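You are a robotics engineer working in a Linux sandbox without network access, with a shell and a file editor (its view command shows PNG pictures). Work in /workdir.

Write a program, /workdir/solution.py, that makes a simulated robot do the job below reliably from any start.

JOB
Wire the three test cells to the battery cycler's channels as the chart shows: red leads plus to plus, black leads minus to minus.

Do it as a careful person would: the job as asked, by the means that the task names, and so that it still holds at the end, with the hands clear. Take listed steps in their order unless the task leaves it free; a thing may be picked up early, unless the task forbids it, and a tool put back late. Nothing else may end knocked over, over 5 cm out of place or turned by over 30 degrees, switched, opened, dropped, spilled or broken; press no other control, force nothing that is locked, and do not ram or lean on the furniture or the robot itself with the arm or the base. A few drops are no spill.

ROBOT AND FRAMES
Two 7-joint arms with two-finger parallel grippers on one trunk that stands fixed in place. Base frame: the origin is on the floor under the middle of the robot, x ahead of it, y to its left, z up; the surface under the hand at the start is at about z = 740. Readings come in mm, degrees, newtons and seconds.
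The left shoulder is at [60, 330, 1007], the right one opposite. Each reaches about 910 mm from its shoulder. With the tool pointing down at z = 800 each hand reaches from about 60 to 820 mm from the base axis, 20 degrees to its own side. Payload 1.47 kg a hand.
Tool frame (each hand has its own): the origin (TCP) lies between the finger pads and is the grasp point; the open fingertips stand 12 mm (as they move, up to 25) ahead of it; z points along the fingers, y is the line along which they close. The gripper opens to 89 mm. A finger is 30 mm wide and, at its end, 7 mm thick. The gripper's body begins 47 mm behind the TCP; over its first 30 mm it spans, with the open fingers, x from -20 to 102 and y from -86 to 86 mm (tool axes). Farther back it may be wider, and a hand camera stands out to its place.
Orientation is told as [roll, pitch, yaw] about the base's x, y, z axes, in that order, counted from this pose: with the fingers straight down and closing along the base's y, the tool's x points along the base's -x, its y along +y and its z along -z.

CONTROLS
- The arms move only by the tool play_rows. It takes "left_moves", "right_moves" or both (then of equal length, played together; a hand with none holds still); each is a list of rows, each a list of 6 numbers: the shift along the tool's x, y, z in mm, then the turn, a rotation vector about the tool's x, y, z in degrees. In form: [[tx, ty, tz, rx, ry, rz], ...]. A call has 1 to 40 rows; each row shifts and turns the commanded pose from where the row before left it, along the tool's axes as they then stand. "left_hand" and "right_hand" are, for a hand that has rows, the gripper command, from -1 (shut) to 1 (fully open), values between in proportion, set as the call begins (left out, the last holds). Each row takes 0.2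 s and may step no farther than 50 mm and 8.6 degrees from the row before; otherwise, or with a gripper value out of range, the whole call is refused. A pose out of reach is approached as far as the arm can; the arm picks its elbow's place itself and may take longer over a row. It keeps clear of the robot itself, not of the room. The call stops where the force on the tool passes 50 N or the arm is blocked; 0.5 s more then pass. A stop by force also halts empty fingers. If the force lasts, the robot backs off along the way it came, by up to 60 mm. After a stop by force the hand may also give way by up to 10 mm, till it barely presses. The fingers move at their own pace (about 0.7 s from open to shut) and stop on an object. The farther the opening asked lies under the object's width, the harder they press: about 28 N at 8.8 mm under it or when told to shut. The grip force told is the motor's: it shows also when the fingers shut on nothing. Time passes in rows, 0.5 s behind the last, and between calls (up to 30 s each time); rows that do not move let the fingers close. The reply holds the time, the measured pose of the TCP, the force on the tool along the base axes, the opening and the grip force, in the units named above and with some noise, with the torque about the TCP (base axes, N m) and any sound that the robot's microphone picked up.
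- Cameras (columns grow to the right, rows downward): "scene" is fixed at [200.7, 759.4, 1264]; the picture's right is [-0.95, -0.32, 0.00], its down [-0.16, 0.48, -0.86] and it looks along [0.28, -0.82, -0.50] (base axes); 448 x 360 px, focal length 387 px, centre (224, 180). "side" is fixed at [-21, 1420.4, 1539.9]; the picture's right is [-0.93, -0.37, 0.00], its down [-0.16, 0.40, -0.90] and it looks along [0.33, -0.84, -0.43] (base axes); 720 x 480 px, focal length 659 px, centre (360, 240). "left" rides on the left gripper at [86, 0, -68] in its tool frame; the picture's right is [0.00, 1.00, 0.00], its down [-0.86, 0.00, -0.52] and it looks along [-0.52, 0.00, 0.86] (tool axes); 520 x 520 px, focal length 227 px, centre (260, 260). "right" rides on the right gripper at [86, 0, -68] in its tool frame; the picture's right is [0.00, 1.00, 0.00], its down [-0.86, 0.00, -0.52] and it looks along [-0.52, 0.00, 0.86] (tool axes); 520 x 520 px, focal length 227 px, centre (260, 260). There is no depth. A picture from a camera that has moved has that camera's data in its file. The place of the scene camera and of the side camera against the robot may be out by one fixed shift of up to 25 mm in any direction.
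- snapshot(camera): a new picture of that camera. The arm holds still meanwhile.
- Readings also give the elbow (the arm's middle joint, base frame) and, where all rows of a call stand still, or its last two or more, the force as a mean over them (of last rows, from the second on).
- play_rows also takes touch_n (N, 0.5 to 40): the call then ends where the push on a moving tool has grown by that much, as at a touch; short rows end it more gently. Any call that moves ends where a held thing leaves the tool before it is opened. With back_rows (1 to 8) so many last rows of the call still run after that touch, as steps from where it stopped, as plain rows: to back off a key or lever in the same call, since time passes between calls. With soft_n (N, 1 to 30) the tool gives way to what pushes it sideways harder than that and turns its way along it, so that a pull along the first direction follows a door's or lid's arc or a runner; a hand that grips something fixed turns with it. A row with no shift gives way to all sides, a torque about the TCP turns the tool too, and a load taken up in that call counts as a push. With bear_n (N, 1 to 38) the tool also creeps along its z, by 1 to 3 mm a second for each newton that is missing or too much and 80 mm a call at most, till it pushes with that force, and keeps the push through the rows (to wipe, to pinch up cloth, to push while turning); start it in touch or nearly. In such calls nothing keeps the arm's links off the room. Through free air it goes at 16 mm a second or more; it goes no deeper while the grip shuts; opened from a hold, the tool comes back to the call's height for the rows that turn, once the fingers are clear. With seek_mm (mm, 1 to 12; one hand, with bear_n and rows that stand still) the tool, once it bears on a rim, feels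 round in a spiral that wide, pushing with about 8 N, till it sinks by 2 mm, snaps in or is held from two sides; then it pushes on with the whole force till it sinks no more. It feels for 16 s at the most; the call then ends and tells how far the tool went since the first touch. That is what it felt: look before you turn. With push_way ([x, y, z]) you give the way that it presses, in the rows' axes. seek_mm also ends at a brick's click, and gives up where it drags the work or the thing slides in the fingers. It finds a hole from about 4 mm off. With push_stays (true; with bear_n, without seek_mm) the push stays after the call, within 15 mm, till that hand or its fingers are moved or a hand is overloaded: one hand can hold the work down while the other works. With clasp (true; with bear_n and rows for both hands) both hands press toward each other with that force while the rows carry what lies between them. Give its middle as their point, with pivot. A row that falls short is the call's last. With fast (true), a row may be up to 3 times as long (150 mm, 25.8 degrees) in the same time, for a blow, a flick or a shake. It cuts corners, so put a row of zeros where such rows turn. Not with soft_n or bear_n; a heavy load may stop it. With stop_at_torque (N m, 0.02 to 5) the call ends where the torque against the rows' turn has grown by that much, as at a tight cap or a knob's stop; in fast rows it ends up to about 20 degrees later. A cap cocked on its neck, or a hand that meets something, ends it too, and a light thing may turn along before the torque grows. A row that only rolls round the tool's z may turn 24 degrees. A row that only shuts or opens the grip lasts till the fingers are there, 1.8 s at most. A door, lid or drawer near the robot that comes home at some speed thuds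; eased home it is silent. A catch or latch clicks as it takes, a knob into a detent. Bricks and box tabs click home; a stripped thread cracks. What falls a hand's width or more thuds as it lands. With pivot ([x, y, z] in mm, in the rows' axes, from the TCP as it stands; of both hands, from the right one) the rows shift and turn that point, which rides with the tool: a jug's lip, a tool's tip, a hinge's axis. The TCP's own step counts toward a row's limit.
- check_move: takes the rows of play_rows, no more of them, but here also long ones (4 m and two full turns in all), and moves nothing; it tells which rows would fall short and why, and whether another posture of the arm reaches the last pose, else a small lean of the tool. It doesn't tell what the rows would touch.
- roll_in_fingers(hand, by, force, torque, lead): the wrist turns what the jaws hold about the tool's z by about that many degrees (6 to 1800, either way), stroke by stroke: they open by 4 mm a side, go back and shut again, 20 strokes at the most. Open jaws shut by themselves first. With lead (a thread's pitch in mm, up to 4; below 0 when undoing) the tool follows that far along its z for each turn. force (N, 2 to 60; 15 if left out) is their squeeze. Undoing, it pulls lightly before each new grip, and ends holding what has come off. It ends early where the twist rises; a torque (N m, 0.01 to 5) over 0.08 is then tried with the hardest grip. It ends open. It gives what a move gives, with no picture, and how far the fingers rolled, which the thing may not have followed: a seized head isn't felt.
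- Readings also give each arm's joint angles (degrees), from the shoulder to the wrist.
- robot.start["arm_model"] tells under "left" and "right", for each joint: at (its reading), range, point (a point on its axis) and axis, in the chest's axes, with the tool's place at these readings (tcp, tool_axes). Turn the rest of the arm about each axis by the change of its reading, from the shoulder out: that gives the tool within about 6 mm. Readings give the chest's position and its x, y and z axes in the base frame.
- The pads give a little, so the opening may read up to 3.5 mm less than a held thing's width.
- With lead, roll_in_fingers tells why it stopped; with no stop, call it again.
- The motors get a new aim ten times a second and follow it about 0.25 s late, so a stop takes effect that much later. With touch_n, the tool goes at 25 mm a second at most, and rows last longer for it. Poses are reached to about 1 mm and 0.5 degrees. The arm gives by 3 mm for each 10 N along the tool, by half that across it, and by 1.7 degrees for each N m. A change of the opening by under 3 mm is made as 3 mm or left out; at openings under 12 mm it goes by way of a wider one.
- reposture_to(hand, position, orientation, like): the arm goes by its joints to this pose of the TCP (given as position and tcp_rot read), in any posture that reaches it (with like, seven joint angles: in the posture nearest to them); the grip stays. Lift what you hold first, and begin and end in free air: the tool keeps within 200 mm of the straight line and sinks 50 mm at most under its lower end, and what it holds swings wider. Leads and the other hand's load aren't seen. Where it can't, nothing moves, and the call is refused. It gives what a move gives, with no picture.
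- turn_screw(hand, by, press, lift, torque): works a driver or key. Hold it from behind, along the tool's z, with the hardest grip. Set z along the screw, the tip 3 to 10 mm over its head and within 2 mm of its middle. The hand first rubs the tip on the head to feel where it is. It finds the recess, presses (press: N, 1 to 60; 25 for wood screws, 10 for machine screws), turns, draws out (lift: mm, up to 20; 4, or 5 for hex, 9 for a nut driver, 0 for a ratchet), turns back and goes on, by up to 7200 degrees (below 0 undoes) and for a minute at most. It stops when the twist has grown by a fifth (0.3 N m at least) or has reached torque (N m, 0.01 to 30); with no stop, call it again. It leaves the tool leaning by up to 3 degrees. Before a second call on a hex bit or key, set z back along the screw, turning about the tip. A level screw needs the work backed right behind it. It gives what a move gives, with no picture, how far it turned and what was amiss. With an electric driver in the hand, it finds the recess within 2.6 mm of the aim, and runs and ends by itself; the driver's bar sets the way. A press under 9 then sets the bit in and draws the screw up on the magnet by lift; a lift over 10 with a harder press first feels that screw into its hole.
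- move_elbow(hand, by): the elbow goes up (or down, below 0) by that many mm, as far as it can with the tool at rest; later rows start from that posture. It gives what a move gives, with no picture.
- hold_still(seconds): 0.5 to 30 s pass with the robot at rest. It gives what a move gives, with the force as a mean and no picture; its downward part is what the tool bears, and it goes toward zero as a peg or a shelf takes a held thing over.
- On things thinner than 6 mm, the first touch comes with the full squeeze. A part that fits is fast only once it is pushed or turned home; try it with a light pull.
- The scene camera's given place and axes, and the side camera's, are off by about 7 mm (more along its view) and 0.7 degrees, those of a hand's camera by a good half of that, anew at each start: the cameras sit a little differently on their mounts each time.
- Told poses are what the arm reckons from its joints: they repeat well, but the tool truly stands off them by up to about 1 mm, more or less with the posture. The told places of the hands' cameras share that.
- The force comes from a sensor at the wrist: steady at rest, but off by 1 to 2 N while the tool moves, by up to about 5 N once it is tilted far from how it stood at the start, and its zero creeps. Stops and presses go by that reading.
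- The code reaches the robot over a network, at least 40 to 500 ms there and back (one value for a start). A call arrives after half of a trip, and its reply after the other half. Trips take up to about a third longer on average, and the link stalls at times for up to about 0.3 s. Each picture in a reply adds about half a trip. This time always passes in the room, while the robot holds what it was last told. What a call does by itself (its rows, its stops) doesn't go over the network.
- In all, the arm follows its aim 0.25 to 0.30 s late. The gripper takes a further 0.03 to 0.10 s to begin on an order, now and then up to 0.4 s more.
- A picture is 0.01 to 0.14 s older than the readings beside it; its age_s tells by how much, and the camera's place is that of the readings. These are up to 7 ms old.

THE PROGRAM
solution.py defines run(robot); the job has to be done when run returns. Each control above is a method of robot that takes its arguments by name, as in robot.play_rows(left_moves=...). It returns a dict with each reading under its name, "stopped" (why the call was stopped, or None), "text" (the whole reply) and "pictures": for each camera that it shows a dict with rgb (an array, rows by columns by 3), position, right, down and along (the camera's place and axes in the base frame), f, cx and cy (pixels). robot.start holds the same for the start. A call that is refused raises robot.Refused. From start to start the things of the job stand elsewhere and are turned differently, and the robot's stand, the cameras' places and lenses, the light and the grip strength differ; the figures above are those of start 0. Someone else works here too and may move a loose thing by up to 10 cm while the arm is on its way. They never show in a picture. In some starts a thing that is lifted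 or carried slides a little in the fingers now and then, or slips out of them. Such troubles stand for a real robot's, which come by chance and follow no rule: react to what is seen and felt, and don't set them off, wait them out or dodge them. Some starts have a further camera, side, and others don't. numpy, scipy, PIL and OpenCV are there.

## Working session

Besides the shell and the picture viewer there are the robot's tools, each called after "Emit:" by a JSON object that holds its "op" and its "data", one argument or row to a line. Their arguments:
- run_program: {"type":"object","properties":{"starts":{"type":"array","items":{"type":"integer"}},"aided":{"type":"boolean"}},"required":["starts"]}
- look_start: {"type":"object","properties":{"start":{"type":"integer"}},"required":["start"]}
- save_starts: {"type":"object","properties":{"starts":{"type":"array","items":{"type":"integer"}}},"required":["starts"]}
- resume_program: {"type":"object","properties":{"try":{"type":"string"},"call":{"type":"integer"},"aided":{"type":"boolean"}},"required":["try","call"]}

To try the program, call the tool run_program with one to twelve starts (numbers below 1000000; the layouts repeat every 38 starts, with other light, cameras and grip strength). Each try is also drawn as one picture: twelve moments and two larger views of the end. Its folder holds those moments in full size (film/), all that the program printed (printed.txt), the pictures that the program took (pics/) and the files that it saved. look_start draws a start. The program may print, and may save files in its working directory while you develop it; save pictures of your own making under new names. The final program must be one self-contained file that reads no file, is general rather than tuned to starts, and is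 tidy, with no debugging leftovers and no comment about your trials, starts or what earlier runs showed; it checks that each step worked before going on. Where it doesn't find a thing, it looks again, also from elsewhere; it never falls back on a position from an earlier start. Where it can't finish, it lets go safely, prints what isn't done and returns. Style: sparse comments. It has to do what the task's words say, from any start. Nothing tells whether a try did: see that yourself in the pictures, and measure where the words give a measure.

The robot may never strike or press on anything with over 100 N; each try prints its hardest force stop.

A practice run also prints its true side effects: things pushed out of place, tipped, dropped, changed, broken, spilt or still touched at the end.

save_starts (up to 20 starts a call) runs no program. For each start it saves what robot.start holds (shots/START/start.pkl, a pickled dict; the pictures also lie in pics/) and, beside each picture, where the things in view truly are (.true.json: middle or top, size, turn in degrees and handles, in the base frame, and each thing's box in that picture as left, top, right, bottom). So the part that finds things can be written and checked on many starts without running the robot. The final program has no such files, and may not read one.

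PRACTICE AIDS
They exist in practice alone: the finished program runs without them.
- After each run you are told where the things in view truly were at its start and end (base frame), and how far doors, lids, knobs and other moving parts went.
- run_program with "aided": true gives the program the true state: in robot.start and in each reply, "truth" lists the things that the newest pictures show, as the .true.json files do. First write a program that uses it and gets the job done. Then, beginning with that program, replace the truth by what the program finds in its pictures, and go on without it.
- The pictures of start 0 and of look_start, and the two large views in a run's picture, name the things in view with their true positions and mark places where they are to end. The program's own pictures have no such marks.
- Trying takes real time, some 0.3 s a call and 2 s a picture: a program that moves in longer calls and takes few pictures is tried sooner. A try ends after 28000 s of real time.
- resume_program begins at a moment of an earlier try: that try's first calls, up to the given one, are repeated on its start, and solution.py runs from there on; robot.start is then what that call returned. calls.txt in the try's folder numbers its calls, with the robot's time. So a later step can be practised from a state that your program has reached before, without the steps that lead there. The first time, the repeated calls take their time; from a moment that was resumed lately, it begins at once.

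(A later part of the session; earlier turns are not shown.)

```bash
cd /workdir; cat dev/p5_job.py
```

```text
# ---------------------------------------------------------------- the job

class Job:
    def __init__(self, robot):
        self.arms = [Arm(robot, "left"), Arm(robot, "right")]
        self.panels, self.leads, self.wiring = None, [], []
        self.expected, self.sightings, self.shown = {}, [], []
        self.resting_pose = None

    @property
    def sockets(self):
        return [socket for lead in self.leads for socket in lead.sockets]

    @property
    def filled(self):
        return [socket for socket in self.sockets if socket.plug]

    @property
    def loose(self):
        return [plug for lead in self.leads for plug in lead.loose]

    def use(self, arm):
        if arm is not self.arm:
            self.arm.go_home()
            self.arm = arm
        return arm

    def arm_for(self, place):
        """The arm in use if it reaches this far, else the nearer one."""
        return self.arm if self.arm.stretch(place) < ARM_REACH else min(self.arms, key=lambda arm: arm.stretch(place))

    # ------------------------------------------------------------ looking

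    def find_boxes(self):
        for place, pitch in (([380, 0, 1040], -15), ([330, 40, 1060], -22), ([400, -40, 1090], -15), ([330, 0, 980], -25)):
            self.arm.travel(place, [0, pitch, 0])
            if panels := find_panels(self.arm.look()):
                return panels
        raise Trouble("the cycler and the two cell holders weren't found")

    def calibrate_camera(self):
        arm = self.arm
        panels = [self.panels[1 - arm.sign], self.panels[1]]
        middle = (panels[0].pose[:3] + panels[1].pose[:3]) / 2
        poses = [((-110, 0, 90), (0, -30, 0)), ((-90, 60, 70), (0, -10, -25)), ((-90, -60, 70), (0, -10, 25)),
                 ((-70, 0, 75), (20, 0, 0)), ((-70, 0, 75), (-20, 0, 0))]
        arm.travel([380, 0, 1040], [0, -15, 0])
        views = [arm.look()]
        for shift in (0, -25):
            for offset, angles in poses:
                arm.travel(middle + offset + [shift, shift * arm.sign, 0], angles)
                views.append(arm.look())
            if calibrate(arm.camera, views, panels) < 0.5:
                return
        raise Trouble(f"the sockets couldn't be measured with the {arm.side} camera")

    def read_wiring(self):
        arm, cycler = self.arm, self.panels[1]
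        arm.rise(1000)
        for ahead, left, z in ((60, 0, 1020), (40, 70, 1020), (40, -70, 1020), (20, 0, 960), (90, 0, 1050)):
            arm.travel([cycler.pose[0] + ahead, cycler.pose[1] + left, z], [0, -50, 0])
            rows = read_chart(arm.look(), cycler)
            if len(rows) == len(dict(rows)) == len({channel for _, channel in rows}) == 3:
                return rows
        raise Trouble("the chart couldn't be read")

    def lookouts(self, backs):
        """Places over the table from which to look for plugs, at these distances before the boxes."""
        cycler = self.panels[1]
        for back, arm, aside in itertools.product(backs, self.arms, (60, 210, 360, 510)):
            face = np.interp(aside, [100, 260], [cycler.pose[0], self.panels[1 - arm.sign].pose[0]])
            yield arm, np.array([face - back, cycler.pose[1] + arm.sign * aside, LOOKOUT_Z])

    def look_down(self, arm, place, yaw=0.0):
        self.use(arm)
        inward = heading(yaw_of([450, 200 * arm.sign, 0] - place))
        for turn, shift in ((0, 0), (20, 0), (40, 30), (40, 70)):
            if arm.travel(place + shift * inward, down(yaw + arm.sign * turn), OPENING):
                break
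        return TableMap(arm.look(), self.panels)

    def survey(self):
        for arm in self.arms:
            arm.go_home()
            arm.room = max(arm.room, table_end(arm.look(), arm.sign))
        note('room', *[arm.room for arm in self.arms]) #DBG
        self.panels = self.find_boxes()
        seen = []
        for arm in self.arms:
            self.use(arm)
            self.calibrate_camera()
            self.wiring = self.wiring or self.read_wiring()
            seen += [plug for taker, place in self.lookouts([85]) if taker is arm for plug in self.look_down(arm, place).plugs()]
        for back in (45.0, 170.0, 250.0, None):
            plugs = {colour: distinct(p for p in seen if p.colour == colour and p.score > 0.7)[:6] for colour in (RED, BLACK)}
            if all(len(found) == 6 for found in plugs.values()):
                break
            if back is None:
                raise Trouble("not all of the six leads were found")
            seen += [plug for lookout in self.lookouts([back]) for plug in self.look_down(*lookout).plugs()]
        for pole, (colour, sign) in enumerate(((RED, "+"), (BLACK, "-"))):
            links = []
            for cell, channel in self.wiring:
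                holder, place = divmod(CELLS.index(cell), 2)
                links.append([Socket(self.panels[2 * holder], 2 * place + pole, f"cell {cell} {sign}"),
                              Socket(self.panels[1], 2 * CHANNELS.index(channel) + pole, f"CH {channel} {sign}")])
            links.sort(key=lambda link: link[0].point()[1] + link[1].point()[1])
            self.leads += [Lead(pair, link) for pair, link in zip(pair_up(plugs[colour]), links)]
        for plug in self.loose:
            self.expect(plug, 15)

    def expect(self, plug, slack):
        """Notes that a plug should lie within about `slack` of its place, and that other plugs may have stirred."""
        self.expected.update({other: (other.centre, other.yaw, 15) for other in self.shown})
        self.expected[plug] = (plug.centre, plug.yaw, slack)
        self.sightings, self.shown = [], []

    def track(self, table):
        """Matches the loose plugs with all that has shown since anything was moved; returns those in this map."""
        def oddness(plug, sighting):
            centre, _, slack = self.expected[plug]
            return 1.5 * np.log1p((gap(centre, sighting.centre) / slack) ** 2) + 2 * np.log(slack)

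        found = [new for new in table.plugs()
                 if new.score > 0.5 or any(old.colour == new.colour and gap(old.centre, new.centre) < 15 for old in self.loose)]
        self.sightings = found + [old for old in self.sightings
                                  if not table.shows(old) and all(gap(old.centre, new.centre) > 12 for new in found)]
        matches = {}
        for colour in (RED, BLACK):
            known, seen = ([plug for plug in plugs if plug.colour == colour] for plugs in (self.loose, self.sightings))
            costs = np.reshape([oddness(*pair) for pair in itertools.product(known, seen)], (len(known), len(seen)))
            matches.update({known[i]: seen[j] for i, j in zip(*linear_sum_assignment(costs))
                            if seen[j].score > 0.6 or gap(self.expected[known[i]][0], seen[j].centre) < 120})
        for plug in self.loose:
            if plug in matches and gap(plug.centre, matches[plug].centre) > 20: note('moved', plug.colour, plug.centre, matches[plug].centre, matches[plug].yaw, matches[plug].score * 100) #DBG
            plug.centre, plug.yaw = (matches[plug].centre, matches[plug].yaw) if plug in matches else self.expected[plug][:2]
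        self.shown = list(matches)
        return [plug for plug in matches if matches[plug] in found]

    def missing(self, plug):
        """The plug until it has shown; then, if it has strayed, those near it that it might be mistaken for."""
        if plug not in self.shown:
            return [plug]
        strayed = gap(plug.centre, self.expected[plug][0]) > 25
        return [other for other in self.loose if strayed and other not in self.shown and other.lead is not plug.lead
                and other.colour == plug.colour and gap(other.centre, plug.centre) < 200]

    def hover(self, plug, ahead=40.0, left=0.0):
        arm = self.arm_for(plug.point(ahead / 2))
        yaw = arm.sign * np.clip(arm.sign * plug.yaw, -15, 40)
        place = plug.centre + ahead * heading(yaw) + left * heading(yaw + 90)
        return self.look_down(arm, at_height(place, HOVER_Z), yaw)

    def search(self, plug):
        """Maps from round where the plug was last seen, then from ever farther off."""
        for aside in ((20, 70), (20, -70), (-50, 0), (85, 0)):
            yield self.hover(plug, *aside)
        for arm, place in sorted(self.lookouts([50, 160, 270]), key=lambda lookout: gap(lookout[1], plug.centre)):
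            yield self.look_down(arm, place)

    def locate(self, plug):
        """A map from over the plug, wherever it has got to."""
        searches = {other: self.search(other) for other in self.loose}
        for _ in range(4):
            aimed, table = plug.centre, self.hover(plug)
            here = self.track(table)
            while (missing := self.missing(plug)) and (further := next(searches[missing[0]], None)):
                table, here = further, self.track(further)
            if plug not in self.shown:
                break
            if plug in here and gap(plug.centre, aimed) < 30:
                return table
        raise Lost(f"a {plug.colour} plug wasn't found")

    def find_boxes_again(self):
        with contextlib.suppress(Trouble):
            for panel, found in zip(self.panels, self.find_boxes()):
                note('AGAIN', found.pose - panel.pose) #DBG
                if gap(found.pose, panel.pose) > 12 or abs(found.yaw - panel.yaw) > 5:
                    panel.pose = found.pose
        for panel in self.panels:
            before = panel.pose.copy() #DBG
            refit(panel, self.face_view(panel), range(panel.count))
            note('REFIT', panel.pose - before) #DBG

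    def face_view(self, panel):
        place = at_height(panel.point(0, 0, 60), LOOKOUT_Z)
        self.use(self.arm_for(place)).travel(place, down(panel.yaw))
        return self.arm.look()

    # ------------------------------------------------------------ picking up

    def hand_fits(self, place, yaw):
        """Whether the finger links and the camera stay off the boxes with the fingers on the table here."""
        outline = np.array([[22, 0], [22, 68], [22, -68], [-15, 68], [-15, -68], [-90, 20], [-90, -20]])
        points = place + outline @ [heading(yaw), heading(yaw + 90)]
        return not any(panel.covers(points, 2.0).any() for panel in self.panels)

    def way_down(self, arm, hold):
        return [(at_height(hold.place, z), down(arm.wrist_yaw(hold.yaw))) for z in (HOVER_Z, GRASP_Z)]

    def way_in(self, pose, socket):
        """The poses by which a plug that is held at this pose goes into a socket."""
        stops = ((55, CARRY_Z), (55, SOCKET_Z + 20), (12, SOCKET_Z + 20))
        return [(at_height(pose[0], CARRY_Z), pose[1])] + [(at_height(socket.point(out), z), down(socket.panel.yaw)) for out, z in stops]

    def take(self, hold):
        """Lowers the open fingers and shuts them; returns the pin's tip in the tool frame, or None without a clean hold."""
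        arm, angles = self.arm, down(self.arm.wrist_yaw(hold.yaw))
        self.expect(hold.plug, 20)
        arm.move(at_height(hold.place, CARRY_Z - 20), angles, via=[at_height(hold.place, HOVER_Z)], width=hold.opening)
        arm.relax()
        arm.lower(at_height(hold.place, GRASP_Z - (1 if hold.arc else 0)), angles)
        say(arm, 'down') #DBG
        # Fingertips that have come down on a cord still reach a barrel, but not another cord.
        if arm.position[2] > GRASP_Z + (1.8 if hold.arc else 3.5):
            return None
        self.resting_pose = (at_height(arm.aim, GRASP_Z), angles)
        arm.grip(0)
        say(arm, 'held') #DBG
        if not 1.5 < arm.width < BARREL_WIDTH + 1.5:
            return None
        return np.array([-PIN_TIP - (hold.plug.centre - arm.position) @ heading(hold.yaw), 0.0, arm.position[2] - PLUG_Z])

    def holds_barrel(self):
        return abs(self.arm.width - BARREL_WIDTH) < 1.0

    def draw_cost(self, table, taker, hold, goal, turn, after):
        grip, shares = after.point(-GRIP_BACK), np.linspace(0.2, 1, 5)
        way = hold.place + shares[:, None] * (goal - hold.place)
        if not all(self.hand_fits(place, hold.yaw + share * turn) for place, share in zip(way, shares)):
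            return np.inf
        cost = gap(goal, hold.place) / 4 + table.overlap(way, hold.yaw, (-16, 16, 17)).mean() / 4
        cost += sum(table.overlap(grip, after.yaw, area, unseen=1.0) for area in ((-16, 16, 19), PIN_LANE)) / (4 if hold.arc else 1)
        cost += table.overlap(grip, after.yaw, (-30, 50, 32)) / 6 + abs(after.yaw) / 2
        cost += 200 * (not self.hand_fits(after.point(30), after.yaw))
        cost += 10 * max(taker.stretch(grip) - ARM_REACH + 25, 0)
        for socket in hold.plug.lead.sockets:
            cost += 3 * max(gap(goal, socket.point(44)) + hold.arc - CORD_LENGTH + 20, 0) * bool(socket.plug)
        face = min(panel.pose[0] for panel in self.panels)
        return cost + 3 * max(face - 240 - grip[0], face - 330 - goal[0], 0)

    def plan_draw(self, plug, table, taker):
        """The best (hold, goal, turn, plug afterwards) to draw a plug to a clear place where `taker` can pick it up."""
        arm, plans = self.arm, []
        spots = [(plug.point(ahead), plug.yaw, 0.0) for ahead in (-GRIP_BACK, -11, 6, 16, 24, -17, -24)]
        spots += [(point, yaw, BOOT_END + TRACE_STEP * i) for i, (point, yaw) in enumerate(table.cord(plug), 1)][2:-3:2]
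        holds = [Hold(plug, place, along, skew, arc) for place, along, arc in spots for skew in (0, 20, -20, 40, -40, 180)]
        costs = {hold: hold.drawback + hold.blockage(table) for hold in holds if self.hand_fits(hold.place, hold.yaw)}
        for hold in sorted(costs, key=costs.get):
            if plans and costs[hold] > min(cost for cost, *_ in plans) + 10:
                break
            if any(hold.place is other.place for _, other, *_ in plans) or arm.foresee(*self.way_down(arm, hold)) is None:
                continue
            draws = [(costs[hold] + self.draw_cost(table, taker, hold, *draw), hold, *draw) for draw in hold.draws()]
            plans += sorted(draws, key=lambda plan: plan[0])[:12:3]
        for cost, hold, goal, turn, after in sorted(plans, key=lambda plan: plan[0]):
            way = self.way_down(arm, hold)
            if cost < np.inf and arm.reaches(*way, (at_height(goal, GRASP_Z), way[-1][1] + down(turn))):
                note('SHIFT', plug.colour, plug.centre, plug.yaw, 'hold', hold.place, hold.yaw, hold.opening, hold.arc, float(hold.blockage(table)), 'goal', goal, turn, float(cost), 'after', after.centre); keep(table, plug, hold, goal, after) #DBG
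                return hold, goal, turn, after
        raise Trouble(f"a {plug.colour} plug can't be reached")

    def draw(self, hold, goal, turn, after):
        """Draws what the fingers hold over the table; returns whether it got to the goal."""
        arm, plug = self.arm, hold.plug
        arm.move(at_height(arm.aim, GRASP_Z + 7), touch_n=GUARD)
        arrived = arm.move(at_height(goal, arm.aim[2]), down(arm.wrist_yaw(hold.yaw) + turn), touch_n=GUARD)
        say(arm, 'drawn') #DBG
        if not arrived:
            slack = min(gap(arm.aim, hold.place), 25.0)
            arm.move(arm.aim + slack * heading(yaw_of(hold.place - arm.aim)), touch_n=GUARD)
        share = gap(arm.aim, hold.place) / gap(goal, hold.place)
        plug.centre, plug.yaw = plug.centre + share * (after.centre - plug.centre), after.yaw
        self.expect(plug, 60 if hold.arc else 25)
        self.resting_pose = (at_height(arm.aim, GRASP_Z), arm.aim_angles)
        return arrived

    def let_go(self):
        """Sets down whatever the hand holds, opens it and lifts it clear."""
        arm = self.arm
        if self.resting_pose and arm.width > 1.5:
            position, angles = self.resting_pose
            if gap(arm.aim, position) > 5:
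                arm.move(at_height(arm.aim, np.clip(CARRY_Z, arm.aim[2], arm.aim[2] + 45)), touch_n=GUARD)
                arm.move(at_height(position, arm.aim[2]), angles, touch_n=2 * GUARD)
            arm.lower(at_height(arm.aim, position[2] + 0.5))
        arm.grip(max(OPENING + 2, arm.width))
        if self.resting_pose:
            arm.move(at_height(arm.aim, HOVER_Z), touch_n=GUARD)
            say(arm, 'risen') #DBG
        else:
            arm.rise(HOVER_Z)
        self.resting_pose = None
        arm.grip(FULLY_OPEN)  # sheds any cord that hangs on a pad
        arm.rise(HOVER_Z)

    def takers(self, plug, socket):
        """The arms that reach a socket, the one that is handier for this plug first."""
        def effort(arm):
            return max(arm.stretch([socket.point(20), plug.centre])) + 4 * max(-arm.sign * plug.yaw - 20, 0)

        arms = [arm for arm in self.arms if arm.foresee(*self.way_in(arm.home, socket), from_home=True) is not None]
        if not arms:
            raise Trouble(f"{socket.name} is out of reach")
        return sorted(arms, key=effort)

    def square_hold(self, plug, socket, table):
        """A hold from which the plug can go straight to its socket, with the arm for it in use, or None."""
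        holds = [Hold(plug, plug.point(-back), plug.yaw, skew) for back in (GRIP_BACK, 11) for skew in (0, 15, -15)]
        in_lane = table.overlap(holds[0].place, plug.yaw, PIN_LANE)
        note('at', plug.colour, plug.centre, plug.yaw, 'blocked', float(holds[0].blockage(table)), float(in_lane)) #DBG
        for arm, hold in itertools.product(self.takers(plug, socket), holds):
            way = self.way_down(arm, hold)
            way += self.way_in(way[-1], socket)
            if hold.blockage(table) + in_lane < 10 and self.hand_fits(hold.place, hold.yaw):
                if arm.foresee(*way) is not None and self.use(arm).reaches(*way):
                    return hold
        return None

    def pick_up(self, plug, socket):
        """Takes the plug by its barrel, clear of other cords; returns its pin's tip in the tool frame."""
        others = [other for other in self.loose if other is not plug]
        for attempt in range(7):
            taker = self.takers(plug, socket)[0]
            self.use(taker if taker.stretch(plug.centre) < ARM_REACH else self.arm_for(plug.centre))
            table = self.locate(plug)
            table.mark_clutter(plug, others, self.filled)
            # A plug that keeps missing may lie tilted by its cord, so it is first laid down somewhere else.
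            lies_well = attempt > 0 or socket.failures < 2
            if lies_well and (hold := self.square_hold(plug, socket, table)):
                tip = self.take(hold)
                if tip is not None and self.holds_barrel():
                    return tip
                say(self.arm, 'BAD GRIP') #DBG
            else:
                point, yaw = (table.cord(plug) or [(plug.point(-80), plug.yaw)])[-1]
                table.extend(self.hover(Plug(plug.colour, point, yaw), ahead=20))
                table.mark_clutter(plug, others, self.filled)
                hold, *draw = self.plan_draw(plug, table, taker)
                tip = self.take(hold)
                if tip is not None and self.draw(hold, *draw) and lies_well and hold.suits_plugging() and self.holds_barrel():
                    if self.arm.reaches(*self.way_in(self.resting_pose, socket)):
                        return tip
            plug.tried.append(hold.place)
            self.let_go()
        raise Trouble(f"a {plug.colour} plug couldn't be got clear of the cords")

    # ------------------------------------------------------------ plugging in

    def carry(self, plug, position, angles=None, via=()):
        arm = self.arm
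        arrived = arm.move(position, angles, via, touch_n=GUARD)
        if not arrived: say(arm, 'carry stop') #DBG
        if abs(arm.width - BARREL_WIDTH) > 1.5 or "left the" in (arm.reply["stopped"] or ""):
            if arm.width < 1.5:
                plug.centre, plug.yaw = at_height(arm.position, PLUG_Z), wrap(arm.angles[2])
                self.expect(plug, 60)
            raise Trouble(f"a {plug.colour} plug slipped")
        if not arrived:
            raise Trouble(f"a {plug.colour} lead caught on something")

    def line_up(self, plug, socket, tip):
        """Carries the plug before its socket and measures that anew; returns where the tool is as the pin enters."""
        arm, panel = self.arm, socket.panel
        way, square = heading(panel.yaw), down(panel.yaw)
        mouth = at_height(socket.point(), SOCKET_Z + AIM_HIGH) - tool_axes(*square) @ tip
        self.carry(plug, at_height(arm.aim, CARRY_Z))
        self.carry(plug, mouth - 8 * way, square, via=[at_height(mouth - 18 * way, CARRY_Z), mouth - 16 * way])
        bore = find_bore(arm.look(), panel, socket.index)
        if bore is None:
            raise Trouble(f"{socket.name} didn't show ahead of the pin")
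        note('bore', bore - socket.point(), 'tip', tip) #DBG
        shift = at_height(bore - socket.point(), 0.0)
        panel.pose[:3] += shift
        arm.relax()
        return mouth + shift

    def push_home(self, mouth, way):
        """Pushes the plug on till it has snapped in and bears firmly; returns whether it did."""
        arm = self.arm
        snapped = "snap" in arm.reply["text"]
        for depth in (24, 27, 30, 33):
            free = arm.move(mouth + depth * way, step=3.0, touch_n=24.0)
            snapped |= "snap" in arm.reply["text"]
            push = -arm.read("contact_force") @ way
            say(arm, 'push %d %.1f' % (depth, (arm.position - mouth) @ way)) #DBG
            if not free or push > (10 if snapped else 26):
                break
        arm.move(arm.position, arm.angles)
        return snapped

    def plug_in(self, plug, socket, tip):
        arm, yaw = self.arm, socket.panel.yaw
        middle, way = self.line_up(plug, socket, tip), heading(yaw)
        # A first miss is mostly a plug that has slid in the fingers, which needs a new grip rather than a new aim.
        for left, up in ((0, 0), (0, 1.5), (0, -1.8), (1.5, 0), (-1.5, 0))[:5 if socket.failures > 1 else 1]:
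            mouth = middle + left * heading(yaw + 90) + up * UP
            arm.move(mouth - 5.5 * way, down(yaw), step=3.0)
            arm.move(mouth + 9 * way, step=3.0, touch_n=11.0)
            say(arm, 'in %.1f' % ((arm.position - mouth) @ way)) #DBG
            if entered := (arm.position - mouth) @ way > 4.5:
                break
        if not (entered and self.push_home(mouth, way)):
            arm.move(mouth - 14 * way, step=3.0)
            arm.look() #DBG
            raise Trouble(f"a plug didn't go home in {socket.name}")
        self.resting_pose, socket.plug = None, plug
        self.let_go()

    def wire(self):
        while step := next_step(self.leads):
            plug, socket = step
            while not socket.plug:
                note('=====', plug.colour, plug.centre, '->', socket.name, self.arm.reply['time_s']) #DBG
                try:
                    self.plug_in(plug, socket, self.pick_up(plug, socket))
                except Trouble as trouble:
                    print(f"Trouble with {socket.name}: {trouble}.")
                    note('TROUBLE', trouble) #DBG
                    self.let_go()
                    self.find_boxes_again()
                    socket.failures += 3 if isinstance(trouble, Lost) else 1
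                    if isinstance(trouble, Lost) or socket.failures % 3 == 0:
                        break
            for other_end in plug.lead.loose if socket.plug else ():
                self.expect(other_end, 40)
                with contextlib.suppress(Lost):
                    self.locate(other_end)

    def emptied(self):
        """The sockets that were filled, but look empty."""
        panels = sorted(self.panels, key=lambda panel: self.arm.stretch(panel.pose[:3]))
        views = {panel: self.face_view(panel) for panel in panels}
        return [socket for socket in self.filled if looks_empty(views[socket.panel], socket.panel, socket.index)]

    def inspect(self):
        """Looks at every socket again; returns whether all that were filled still are."""
        if emptied := self.emptied():
            self.find_boxes_again()
            emptied = self.emptied()
        for socket in emptied:
            print(f"The plug has come out of {socket.name}.")
            socket.plug.centre = at_height(socket.point(60), PLUG_Z)
            self.expect(socket.plug, 80)
            socket.plug = None
        return not emptied


def run(robot):
    job = Job(robot)
    try:
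        job.survey()
        note(job.wiring, *[p.pose for p in job.panels], *[a.camera.correction for a in job.arms]) #DBG
        for _ in range(3):
            job.wire()
            if job.inspect():
                break
        undone = [socket.name for socket in job.sockets if not socket.plug]
        print(f"Not done: no plug in {', '.join(undone)}." if undone else "All three cells are wired.")
    except (Trouble, robot.Refused) as trouble:
        print(f"Not done: {trouble}.")
        job.let_go()
    finally: dump([p.pose for p in job.panels or []]) #DBG
    job.find_boxes_again() #DBG
    final(job) #DBG
    job.arm.go_home()
```

Emit:
{"op": "run_program", "data": {
  "starts": [76,77,79,81,87,88,89,90,91,92,95,85],
  "aided": true
}}

```text
start 76: the program ran to its end; ended at 650 s after 384 calls; force stops 0; side effects: none; picture: runs/022_start76/film.png
truly, at the start (base frame, mm): red test lead middle [278.0, 346.0, 743.0]; red banana plug middle [424.0, 319.0, 746.0], turned -111.0 degrees; red banana plug middle [405.0, 270.0, 746.0], turned -111.0 degrees; black test lead middle [343.0, 180.0, 743.0]; black banana plug middle [483.0, 229.0, 746.0], turned -81.0 degrees; black banana plug middle [492.0, 177.0, 746.0], turned -81.0 degrees; red test lead middle [338.0, 53.0, 743.0]; red banana plug middle [476.0, 109.0, 746.0], turned -78.0 degrees; red banana plug middle [487.0, 58.0, 746.0], turned -78.0 degrees; black test lead middle [365.0, -38.0, 743.0]; black banana plug middle [513.0, -20.0, 746.0], turned -93.0 degrees; black banana plug middle [510.0, -72.0, 746.0], turned -93.0 degrees; red test lead middle [341.0, -258.0, 743.0]; red banana plug middle [455.0, -164.0, 746.0], turned -61.0 degrees; red banana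 plug middle [481.0, -209.0, 746.0], turned -61.0 degrees; black test lead middle [375.0, -362.0, 743.0]
truly, at the end (base frame, mm): red test lead middle [414.0, 201.0, 761.0]; red banana plug middle [555.0, 283.0, 790.0], turned -86.0 degrees; red banana plug middle [551.0, 141.0, 790.0], turned -89.0 degrees; black test lead middle [415.0, 186.0, 763.0]; black banana plug middle [557.0, 245.0, 790.0], turned -86.0 degrees; black banana plug middle [552.0, 103.0, 790.0], turned -89.0 degrees; red test lead middle [475.0, 171.0, 780.0]; red banana plug middle [555.0, -11.0, 790.0], turned -89.0 degrees; red banana plug middle [550.0, 359.0, 790.0], turned -86.0 degrees; black test lead middle [460.0, 134.0, 774.0]; black banana plug middle [555.0, -49.0, 790.0], turned -89.0 degrees; black banana plug middle [552.0, 321.0, 790.0], turned -86.0 degrees; red test lead middle [430.0, -192.0, 763.0]; red banana plug middle [557.0, -87.0, 790.0], turned -89.0 degrees; red banana plug middle [570.0, -300.0, 790.0], turned -90.0 degrees; black test lead middle [445.0, -240.0, 766.0]
All three cells are wired.
shifts 3 alarms 0 bad 0 pics 66 margin 119

start 77: the program ran to its end; ended at 708 s after 411 calls; force stops 0; side effects: none; picture: runs/022_start77/film.png
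truly, at the start (base frame, mm): red test lead middle [295.0, 219.0, 743.0]; red banana plug middle [430.0, 281.0, 746.0], turned -76.0 degrees; red banana plug middle [443.0, 230.0, 746.0], turned -76.0 degrees; black test lead middle [279.0, 105.0, 743.0]; black banana plug middle [421.0, 150.0, 746.0], turned -82.0 degrees; black banana plug middle [428.0, 98.0, 746.0], turned -82.0 degrees; red test lead middle [304.0, -31.0, 743.0]; red banana plug middle [440.0, 18.0, 746.0], turned -82.0 degrees; red banana plug middle [455.0, -24.0, 747.0], turned -81.0 degrees; black test lead middle [324.0, -61.0, 744.0]; black banana plug middle [476.0, -75.0, 746.0], turned -106.0 degrees; black banana plug middle [455.0, -124.0, 746.0], turned -101.0 degrees; red test lead middle [356.0, -271.0, 743.0]; red banana plug middle [492.0, -211.0, 746.0], turned -76.0 degrees; red banana plug middle [504.0, -262.0, 746.0], turned -76.0 degrees; black test lead middle [351.0, -370.0, 743.0]
truly, at the end (base frame, mm): red test lead middle [436.0, 172.0, 763.0]; red banana plug middle [563.0, 93.0, 790.0], turned -93.0 degrees; red banana plug middle [569.0, 228.0, 790.0], turned -90.0 degrees; black test lead middle [425.0, 127.0, 761.0]; black banana plug middle [570.0, 190.0, 790.0], turned -90.0 degrees; black banana plug middle [561.0, 55.0, 790.0], turned -93.0 degrees; red test lead middle [457.0, 124.0, 772.0]; red banana plug middle [569.0, 304.0, 790.0], turned -90.0 degrees; red banana plug middle [556.0, -58.0, 790.0], turned -93.0 degrees; black test lead middle [471.0, 86.0, 780.0]; black banana plug middle [554.0, -96.0, 790.0], turned -93.0 degrees; black banana plug middle [569.0, 266.0, 790.0], turned -89.0 degrees; red test lead middle [425.0, -236.0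, 764.0]; red banana plug middle [553.0, -135.0, 790.0], turned -93.0 degrees; red banana plug middle [566.0, -344.0, 790.0], turned -94.0 degrees; black test lead middle [422.0, -278.0, 765.0]
All three cells are wired.
shifts 1 alarms 0 bad 0 pics 71 margin 130

start 79: the program ran to its end; ended at 844 s after 484 calls; force stops 0; side effects: none; picture: runs/022_start79/film.png
truly, at the start (base frame, mm): red test lead middle [335.0, 283.0, 743.0]; red banana plug middle [482.0, 265.0, 746.0], turned -107.0 degrees; red banana plug middle [467.0, 216.0, 746.0], turned -107.0 degrees; black test lead middle [347.0, 86.0, 743.0]; black banana plug middle [489.0, 130.0, 746.0], turned -83.0 degrees; black banana plug middle [496.0, 79.0, 746.0], turned -83.0 degrees; red test lead middle [404.0, -5.0, 743.0]; red banana plug middle [549.0, 32.0, 746.0], turned -82.0 degrees; red banana plug middle [551.0, -20.0, 746.0], turned -86.0 degrees; black test lead middle [362.0, -78.0, 743.0]; black banana plug middle [504.0, -95.0, 746.0], turned -104.0 degrees; black banana plug middle [500.0, -144.0, 746.0], turned -107.0 degrees; red test lead middle [410.0, -260.0, 745.0]; red banana plug middle [544.0, -195.0, 746.0], turned -66.0 degrees; red banana plug middle [555.0, -240.0, 747.0], turned -71.0 degrees; black test lead middle [382.0, -255.0, 743.0]
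truly, at the end (base frame, mm): red test lead middle [458.0, 157.0, 762.0]; red banana plug middle [600.0, 231.0, 790.0], turned -90.0 degrees; red banana plug middle [595.0, 82.0, 790.0], turned -84.0 degrees; black test lead middle [461.0, 113.0, 760.0]; black banana plug middle [600.0, 193.0, 790.0], turned -90.0 degrees; black banana plug middle [599.0, 45.0, 790.0], turned -84.0 degrees; red test lead middle [533.0, 115.0, 784.0]; red banana plug middle [611.0, -69.0, 790.0], turned -85.0 degrees; red banana plug middle [600.0, 307.0, 790.0], turned -90.0 degrees; black test lead middle [515.0, 77.0, 778.0]; black banana plug middle [614.0, -107.0, 790.0], turned -85.0 degrees; black banana plug middle [600.0, 269.0, 790.0], turned -89.0 degrees; red test lead middle [526.0, -214.0, 775.0]; red banana plug middle [618.0, -145.0, 790.0], turned -84.0 degrees; red banana plug middle [626.0, -340.0, 790.0], turned -96.0 degrees; black test lead middle [487.0, -287.0, 762.0]
All three cells are wired.
shifts 6 alarms 0 bad 0 pics 79 margin 133

start 81: the program ran to its end; ended at 674 s after 367 calls; force stops 0; side effects: none; picture: runs/022_start81/film.png
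truly, at the start (base frame, mm): red test lead middle [415.0, 289.0, 743.0]; red banana plug middle [562.0, 269.0, 746.0], turned -108.0 degrees; red banana plug middle [546.0, 220.0, 746.0], turned -108.0 degrees; black test lead middle [440.0, 86.0, 743.0]; black banana plug middle [577.0, 142.0, 746.0], turned -78.0 degrees; black banana plug middle [588.0, 91.0, 746.0], turned -78.0 degrees; red test lead middle [418.0, 7.0, 743.0]; red banana plug middle [563.0, 42.0, 746.0], turned -86.0 degrees; red banana plug middle [566.0, -10.0, 746.0], turned -86.0 degrees; black test lead middle [427.0, -88.0, 743.0]; black banana plug middle [576.0, -87.0, 746.0], turned -99.0 degrees; black banana plug middle [568.0, -138.0, 746.0], turned -99.0 degrees; red test lead middle [365.0, -201.0, 743.0]; red banana plug middle [512.0, -186.0, 746.0], turned -94.0 degrees; red banana plug middle [509.0, -238.0, 746.0], turned -94.0 degrees; black test lead middle [424.0, -433.0, 743.0]
truly, at the end (base frame, mm): red test lead middle [519.0, 156.0, 763.0]; red banana plug middle [636.0, 89.0, 790.0], turned -93.0 degrees; red banana plug middle [662.0, 223.0, 790.0], turned -78.0 degrees; black test lead middle [513.0, 127.0, 763.0]; black banana plug middle [669.0, 186.0, 790.0], turned -78.0 degrees; black banana plug middle [635.0, 51.0, 790.0], turned -92.0 degrees; red test lead middle [556.0, 115.0, 780.0]; red banana plug middle [630.0, -63.0, 790.0], turned -93.0 degrees; red banana plug middle [646.0, 298.0, 790.0], turned -78.0 degrees; black test lead middle [547.0, 78.0, 775.0]; black banana plug middle [629.0, -101.0, 790.0], turned -93.0 degrees; black banana plug middle [654.0, 261.0, 790.0], turned -78.0 degrees; red test lead middle [493.0, -226.0, 764.0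]; red banana plug middle [627.0, -139.0, 790.0], turned -92.0 degrees; red banana plug middle [627.0, -346.0, 790.0], turned -106.0 degrees; black test lead middle [501.0, -274.0, 766.0]
All three cells are wired.
shifts 1 alarms 0 bad 0 pics 62 margin 156

start 87: the program ran to its end; ended at 771 s after 451 calls; force stops 0; side effects: none; picture: runs/022_start87/film.png
truly, at the start (base frame, mm): red test lead middle [415.0, 203.0, 743.0]; red banana plug middle [554.0, 256.0, 746.0], turned -79.0 degrees; red banana plug middle [564.0, 205.0, 746.0], turned -79.0 degrees; black test lead middle [313.0, -39.0, 743.0]; black banana plug middle [448.0, 23.0, 746.0], turned -75.0 degrees; black banana plug middle [461.0, -27.0, 747.0], turned -77.0 degrees; red test lead middle [399.0, -35.0, 746.0]; red banana plug middle [546.0, -34.0, 746.0], turned -99.0 degrees; red banana plug middle [537.0, -85.0, 746.0], turned -100.0 degrees; black test lead middle [395.0, -95.0, 743.0]; black banana plug middle [539.0, -134.0, 746.0], turned -108.0 degrees; black banana plug middle [516.0, -180.0, 746.0], turned -115.0 degrees; red test lead middle [400.0, -235.0, 743.0]; red banana plug middle [548.0, -250.0, 746.0], turned -106.0 degrees; red banana plug middle [534.0, -300.0, 746.0], turned -106.0 degrees; black test lead middle [419.0, -442.0, 743.0]
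truly, at the end (base frame, mm): red test lead middle [498.0, 113.0, 763.0]; red banana plug middle [651.0, 162.0, 790.0], turned -84.0 degrees; red banana plug middle [586.0, 38.0, 790.0], turned -90.0 degrees; black test lead middle [485.0, 78.0, 762.0]; black banana plug middle [655.0, 124.0, 790.0], turned -84.0 degrees; black banana plug middle [585.0, 0.0, 790.0], turned -90.0 degrees; red test lead middle [506.0, 70.0, 771.0]; red banana plug middle [644.0, 238.0, 790.0], turned -84.0 degrees; red banana plug middle [585.0, -114.0, 790.0], turned -90.0 degrees; black test lead middle [517.0, 28.0, 773.0]; black banana plug middle [585.0, -152.0, 790.0], turned -91.0 degrees; black banana plug middle [648.0, 200.0, 790.0], turned -84.0 degrees; red test lead middle [462.0, -292.0, 764.0]; red banana plug middle [585.0, -191.0, 790.0], turned -90.0 degrees; red banana plug middle [608.0, -394.0, 790.0], turned -93.0 degrees; black test lead middle [476.0, -339.0, 766.0]
All three cells are wired.
shifts 5 alarms 0 bad 0 pics 71 margin 124

start 88: the program ran to its end; ended at 813 s after 455 calls; force stops 0; side effects: none; picture: runs/022_start88/film.png
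truly, at the start (base frame, mm): red test lead middle [333.0, 177.0, 744.0]; red banana plug middle [465.0, 252.0, 747.0], turned -69.0 degrees; red banana plug middle [474.0, 210.0, 746.0], turned -72.0 degrees; black test lead middle [432.0, 188.0, 743.0]; black banana plug middle [577.0, 224.0, 746.0], turned -87.0 degrees; black banana plug middle [579.0, 172.0, 746.0], turned -82.0 degrees; red test lead middle [379.0, 33.0, 743.0]; red banana plug middle [527.0, 19.0, 746.0], turned -105.0 degrees; red banana plug middle [513.0, -31.0, 746.0], turned -105.0 degrees; black test lead middle [380.0, -82.0, 743.0]; black banana plug middle [528.0, -93.0, 746.0], turned -104.0 degrees; black banana plug middle [515.0, -144.0, 746.0], turned -104.0 degrees; red test lead middle [354.0, -186.0, 743.0]; red banana plug middle [502.0, -198.0, 746.0], turned -105.0 degrees; red banana plug middle [489.0, -248.0, 746.0], turned -105.0 degrees; black test lead middle [424.0, -388.0, 743.0]
truly, at the end (base frame, mm): red test lead middle [471.0, 174.0, 760.0]; red banana plug middle [629.0, 235.0, 790.0], turned -90.0 degrees; red banana plug middle [590.0, 99.0, 790.0], turned -89.0 degrees; black test lead middle [490.0, 158.0, 764.0]; black banana plug middle [591.0, 61.0, 790.0], turned -89.0 degrees; black banana plug middle [629.0, 197.0, 790.0], turned -89.0 degrees; red test lead middle [509.0, 134.0, 771.0]; red banana plug middle [628.0, 311.0, 790.0], turned -89.0 degrees; red banana plug middle [593.0, -53.0, 790.0], turned -89.0 degrees; black test lead middle [517.0, 94.0, 774.0]; black banana plug middle [594.0, -91.0, 790.0], turned -89.0 degrees; black banana plug middle [629.0, 273.0, 790.0], turned -89.0 degrees; red test lead middle [471.0, -236.0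, 764.0]; red banana plug middle [595.0, -129.0, 790.0], turned -89.0 degrees; red banana plug middle [614.0, -343.0, 790.0], turned -91.0 degrees; black test lead middle [487.0, -284.0, 766.0]
All three cells are wired.
shifts 5 alarms 0 bad 0 pics 71 margin 148

start 89: the program ran to its end; ended at 845 s after 463 calls; force stops 0; side effects: none; picture: runs/022_start89/film.png
truly, at the start (base frame, mm): red test lead middle [357.0, 194.0, 743.0]; red banana plug middle [496.0, 252.0, 746.0], turned -68.0 degrees; red banana plug middle [501.0, 201.0, 746.0], turned -75.0 degrees; black test lead middle [334.0, 97.0, 743.0]; black banana plug middle [474.0, 130.0, 746.0], turned -90.0 degrees; black banana plug middle [486.0, 81.0, 746.0], turned -89.0 degrees; red test lead middle [360.0, 45.0, 744.0]; red banana plug middle [508.0, 21.0, 747.0], turned -106.0 degrees; red banana plug middle [489.0, -26.0, 747.0], turned -112.0 degrees; black test lead middle [381.0, -196.0, 745.0]; black banana plug middle [493.0, -102.0, 746.0], turned -58.0 degrees; black banana plug middle [522.0, -144.0, 746.0], turned -64.0 degrees; red test lead middle [360.0, -231.0, 744.0]; red banana plug middle [507.0, -205.0, 747.0], turned -87.0 degrees; red banana plug middle [506.0, -256.0, 746.0], turned -89.0 degrees; black test lead middle [374.0, -385.0, 743.0]
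truly, at the end (base frame, mm): red test lead middle [484.0, 171.0, 763.0]; red banana plug middle [600.0, 93.0, 790.0], turned -90.0 degrees; red banana plug middle [624.0, 235.0, 790.0], turned -92.0 degrees; black test lead middle [473.0, 140.0, 761.0]; black banana plug middle [623.0, 197.0, 790.0], turned -92.0 degrees; black banana plug middle [600.0, 55.0, 790.0], turned -90.0 degrees; red test lead middle [515.0, 133.0, 774.0]; red banana plug middle [628.0, 311.0, 790.0], turned -92.0 degrees; red banana plug middle [600.0, -59.0, 790.0], turned -90.0 degrees; black test lead middle [535.0, 85.0, 783.0]; black banana plug middle [600.0, -97.0, 790.0], turned -90.0 degrees; black banana plug middle [626.0, 272.0, 790.0], turned -92.0 degrees; red test lead middle [484.0, -222.0, 771.0]; red banana plug middle [609.0, -351.0, 790.0], turned -102.0 degrees; red banana plug middle [600.0, -135.0, 790.0], turned -90.0 degrees; black test lead middle [482.0, -276.0, 765.0]
Trouble with cell D +: a plug didn't go home in cell D +.
All three cells are wired.
shifts 3 alarms 0 bad 0 pics 78 margin 135

start 90: the program ran to its end; ended at 710 s after 464 calls; force stops 0; side effects: none; picture: runs/022_start90/film.png
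truly, at the start (base frame, mm): red test lead middle [327.0, 235.0, 743.0]; red banana plug middle [453.0, 312.0, 746.0], turned -68.0 degrees; red banana plug middle [473.0, 264.0, 746.0], turned -72.0 degrees; black test lead middle [337.0, 183.0, 745.0]; black banana plug middle [495.0, 195.0, 746.0], turned -88.0 degrees; black banana plug middle [469.0, 158.0, 746.0], turned -85.0 degrees; red test lead middle [375.0, 114.0, 743.0]; red banana plug middle [519.0, 102.0, 746.0], turned -101.0 degrees; red banana plug middle [513.0, 50.0, 746.0], turned -107.0 degrees; black test lead middle [304.0, -13.0, 743.0]; black banana plug middle [451.0, 10.0, 746.0], turned -91.0 degrees; black banana plug middle [450.0, -42.0, 746.0], turned -91.0 degrees; red test lead middle [370.0, -181.0, 743.0]; red banana plug middle [517.0, -157.0, 746.0], turned -91.0 degrees; red banana plug middle [516.0, -209.0, 746.0], turned -91.0 degrees; black test lead middle [364.0, -397.0, 743.0]
truly, at the end (base frame, mm): red test lead middle [438.0, 129.0, 765.0]; red banana plug middle [542.0, 230.0, 790.0], turned -89.0 degrees; red banana plug middle [566.0, 87.0, 790.0], turned -85.0 degrees; black test lead middle [427.0, 78.0, 762.0]; black banana plug middle [543.0, 192.0, 790.0], turned -89.0 degrees; black banana plug middle [569.0, 49.0, 790.0], turned -85.0 degrees; red test lead middle [461.0, 113.0, 772.0]; red banana plug middle [541.0, 306.0, 790.0], turned -89.0 degrees; red banana plug middle [579.0, -64.0, 790.0], turned -85.0 degrees; black test lead middle [489.0, 78.0, 782.0]; black banana plug middle [583.0, -102.0, 790.0], turned -85.0 degrees; black banana plug middle [541.0, 268.0, 790.0], turned -88.0 degrees; red test lead middle [438.0, -234.0,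 764.0]; red banana plug middle [586.0, -140.0, 790.0], turned -85.0 degrees; red banana plug middle [561.0, -344.0, 790.0], turned -91.0 degrees; black test lead middle [439.0, -275.0, 765.0]
All three cells are wired.
shifts 6 alarms 0 bad 0 pics 76 margin 116

start 91: the program ran to its end; ended at 805 s after 467 calls; force stops 0; side effects: none; picture: runs/022_start91/film.png
truly, at the start (base frame, mm): red test lead middle [292.0, 292.0, 742.0]; red banana plug middle [434.0, 344.0, 746.0], turned -75.0 degrees; red banana plug middle [437.0, 296.0, 746.0], turned -84.0 degrees; black test lead middle [413.0, 199.0, 744.0]; black banana plug middle [546.0, 268.0, 746.0], turned -75.0 degrees; black banana plug middle [561.0, 217.0, 746.0], turned -72.0 degrees; red test lead middle [385.0, 216.0, 743.0]; red banana plug middle [523.0, 167.0, 747.0], turned -122.0 degrees; red banana plug middle [501.0, 119.0, 746.0], turned -115.0 degrees; black test lead middle [387.0, 34.0, 743.0]; black banana plug middle [535.0, 41.0, 746.0], turned -97.0 degrees; black banana plug middle [529.0, -10.0, 746.0], turned -97.0 degrees; red test lead middle [367.0, -154.0, 744.0]; red banana plug middle [501.0, -90.0, 746.0], turned -79.0 degrees; red banana plug middle [514.0, -140.0, 746.0], turned -74.0 degrees; black test lead middle [361.0, -180.0, 744.0]
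truly, at the end (base frame, mm): red test lead middle [491.0, 263.0, 764.0]; red banana plug middle [630.0, 198.0, 790.0], turned -96.0 degrees; red banana plug middle [612.0, 335.0, 790.0], turned -87.0 degrees; black test lead middle [481.0, 221.0, 760.0]; black banana plug middle [614.0, 297.0, 790.0], turned -87.0 degrees; black banana plug middle [626.0, 160.0, 790.0], turned -96.0 degrees; red test lead middle [516.0, 231.0, 776.0]; red banana plug middle [614.0, 47.0, 790.0], turned -96.0 degrees; red banana plug middle [609.0, 411.0, 790.0], turned -87.0 degrees; black test lead middle [513.0, 192.0, 773.0]; black banana plug middle [610.0, 9.0, 790.0], turned -96.0 degrees; black banana plug middle [611.0, 373.0, 790.0], turned -87.0 degrees; red test lead middle [477.0, -135.0, 764.0]; red banana plug middle [606.0, -29.0, 790.0], turned -96.0 degrees; red banana plug middle [613.0, -252.0, 790.0], turned -92.0 degrees; black test lead middle [474.0, -178.0, 765.0]
All three cells are wired.
shifts 6 alarms 0 bad 0 pics 77 margin 122

start 92: the program ran to its end; ended at 823 s after 440 calls; force stops 0; side effects: none; picture: runs/022_start92/film.png
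truly, at the start (base frame, mm): red test lead middle [383.0, 353.0, 743.0]; red banana plug middle [515.0, 285.0, 746.0], turned -127.0 degrees; red banana plug middle [483.0, 244.0, 746.0], turned -127.0 degrees; black test lead middle [358.0, 43.0, 743.0]; black banana plug middle [453.0, 154.0, 746.0], turned -51.0 degrees; black banana plug middle [501.0, 103.0, 746.0], turned -63.0 degrees; red test lead middle [375.0, 3.0, 745.0]; red banana plug middle [521.0, 7.0, 746.0], turned -100.0 degrees; red banana plug middle [520.0, -31.0, 746.0], turned -98.0 degrees; black test lead middle [372.0, -165.0, 743.0]; black banana plug middle [502.0, -92.0, 746.0], turned -69.0 degrees; black banana plug middle [517.0, -140.0, 746.0], turned -74.0 degrees; red test lead middle [369.0, -218.0, 743.0]; red banana plug middle [514.0, -205.0, 746.0], turned -90.0 degrees; red banana plug middle [514.0, -256.0, 746.0], turned -95.0 degrees; black test lead middle [344.0, -310.0, 743.0]
truly, at the end (base frame, mm): red test lead middle [483.0, 178.0, 762.0]; red banana plug middle [629.0, 237.0, 790.0], turned -91.0 degrees; red banana plug middle [616.0, 94.0, 790.0], turned -94.0 degrees; black test lead middle [480.0, 131.0, 763.0]; black banana plug middle [628.0, 199.0, 790.0], turned -91.0 degrees; black banana plug middle [614.0, 56.0, 790.0], turned -94.0 degrees; red test lead middle [517.0, 134.0, 772.0]; red banana plug middle [631.0, 313.0, 790.0], turned -91.0 degrees; red banana plug middle [606.0, -58.0, 790.0], turned -94.0 degrees; black test lead middle [530.0, 86.0, 776.0]; black banana plug middle [603.0, -96.0, 790.0], turned -94.0 degrees; black banana plug middle [630.0, 275.0, 790.0], turned -91.0 degrees; red test lead middle [519.0, -176.0,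 766.0]; red banana plug middle [600.0, -134.0, 790.0], turned -94.0 degrees; red banana plug middle [623.0, -348.0, 790.0], turned -97.0 degrees; black test lead middle [474.0, -279.0, 764.0]
All three cells are wired.
shifts 4 alarms 3 bad 0 pics 73 margin 122

start 95: the program ran to its end; ended at 600 s after 408 calls; force stops 0; side effects: none; picture: runs/022_start95/film.png
truly, at the start (base frame, mm): red test lead middle [346.0, 379.0, 743.0]; red banana plug middle [490.0, 341.0, 746.0], turned -115.0 degrees; red banana plug middle [468.0, 294.0, 746.0], turned -115.0 degrees; black test lead middle [271.0, 114.0, 742.0]; black banana plug middle [419.0, 127.0, 746.0], turned -95.0 degrees; black banana plug middle [415.0, 75.0, 746.0], turned -95.0 degrees; red test lead middle [357.0, 33.0, 743.0]; red banana plug middle [499.0, 74.0, 746.0], turned -84.0 degrees; red banana plug middle [505.0, 22.0, 746.0], turned -84.0 degrees; black test lead middle [344.0, -45.0, 743.0]; black banana plug middle [491.0, -22.0, 746.0], turned -91.0 degrees; black banana plug middle [491.0, -74.0, 746.0], turned -91.0 degrees; red test lead middle [310.0, -194.0, 743.0]; red banana plug middle [450.0, -147.0, 746.0], turned -82.0 degrees; red banana plug middle [458.0, -198.0, 746.0], turned -82.0 degrees; black test lead middle [348.0, -330.0, 743.0]
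truly, at the end (base frame, mm): red test lead middle [437.0, 214.0, 764.0]; red banana plug middle [569.0, 141.0, 790.0], turned -94.0 degrees; red banana plug middle [566.0, 267.0, 790.0], turned -87.0 degrees; black test lead middle [436.0, 171.0, 762.0]; black banana plug middle [566.0, 103.0, 790.0], turned -94.0 degrees; black banana plug middle [569.0, 229.0, 790.0], turned -87.0 degrees; red test lead middle [451.0, 167.0, 771.0]; red banana plug middle [562.0, 343.0, 790.0], turned -86.0 degrees; red banana plug middle [559.0, -11.0, 790.0], turned -94.0 degrees; black test lead middle [463.0, 129.0, 774.0]; black banana plug middle [557.0, -49.0, 790.0], turned -94.0 degrees; black banana plug middle [564.0, 305.0, 790.0], turned -87.0 degrees; red test lead middle [411.0, -186.0, 764.0]; red banana plug middle [554.0, -87.0, 790.0], turned -94.0 degrees; red banana plug middle [534.0, -304.0, 790.0], turned -89.0 degrees; black test lead middle [427.0, -229.0, 766.0]
All three cells are wired.
shifts 4 alarms 0 bad 0 pics 68 margin 121

start 85: the program ran to its end; ended at 644 s after 415 calls; force stops 0; side effects: none; picture: runs/022_start85/film.png
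truly, at the start (base frame, mm): red test lead middle [336.0, 268.0, 743.0]; red banana plug middle [484.0, 277.0, 746.0], turned -97.0 degrees; red banana plug middle [478.0, 225.0, 746.0], turned -97.0 degrees; black test lead middle [314.0, 165.0, 743.0]; black banana plug middle [462.0, 143.0, 746.0], turned -108.0 degrees; black banana plug middle [445.0, 94.0, 746.0], turned -108.0 degrees; red test lead middle [308.0, -29.0, 743.0]; red banana plug middle [453.0, 27.0, 746.0], turned -82.0 degrees; red banana plug middle [451.0, -31.0, 746.0], turned -75.0 degrees; black test lead middle [305.0, -53.0, 745.0]; black banana plug middle [445.0, -71.0, 747.0], turned -107.0 degrees; black banana plug middle [444.0, -120.0, 746.0], turned -111.0 degrees; red test lead middle [298.0, -258.0, 743.0]; red banana plug middle [432.0, -193.0, 746.0], turned -74.0 degrees; red banana plug middle [446.0, -243.0, 746.0], turned -74.0 degrees; black test lead middle [387.0, -453.0, 743.0]
truly, at the end (base frame, mm): red test lead middle [419.0, 165.0, 762.0]; red banana plug middle [548.0, 90.0, 790.0], turned -87.0 degrees; red banana plug middle [545.0, 233.0, 790.0], turned -93.0 degrees; black test lead middle [409.0, 120.0, 760.0]; black banana plug middle [543.0, 195.0, 790.0], turned -93.0 degrees; black banana plug middle [551.0, 52.0, 790.0], turned -87.0 degrees; red test lead middle [453.0, 121.0, 773.0]; red banana plug middle [549.0, 309.0, 790.0], turned -93.0 degrees; red banana plug middle [557.0, -62.0, 790.0], turned -87.0 degrees; black test lead middle [462.0, 84.0, 779.0]; black banana plug middle [559.0, -100.0, 790.0], turned -87.0 degrees; black banana plug middle [547.0, 271.0, 790.0], turned -93.0 degrees; red test lead middle [440.0, -256.0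, 764.0]; red banana plug middle [561.0, -138.0, 790.0], turned -87.0 degrees; red banana plug middle [586.0, -357.0, 790.0], turned -89.0 degrees; black test lead middle [460.0, -298.0, 765.0]
All three cells are wired.
shifts 3 alarms 0 bad 0 pics 67 margin 121
```

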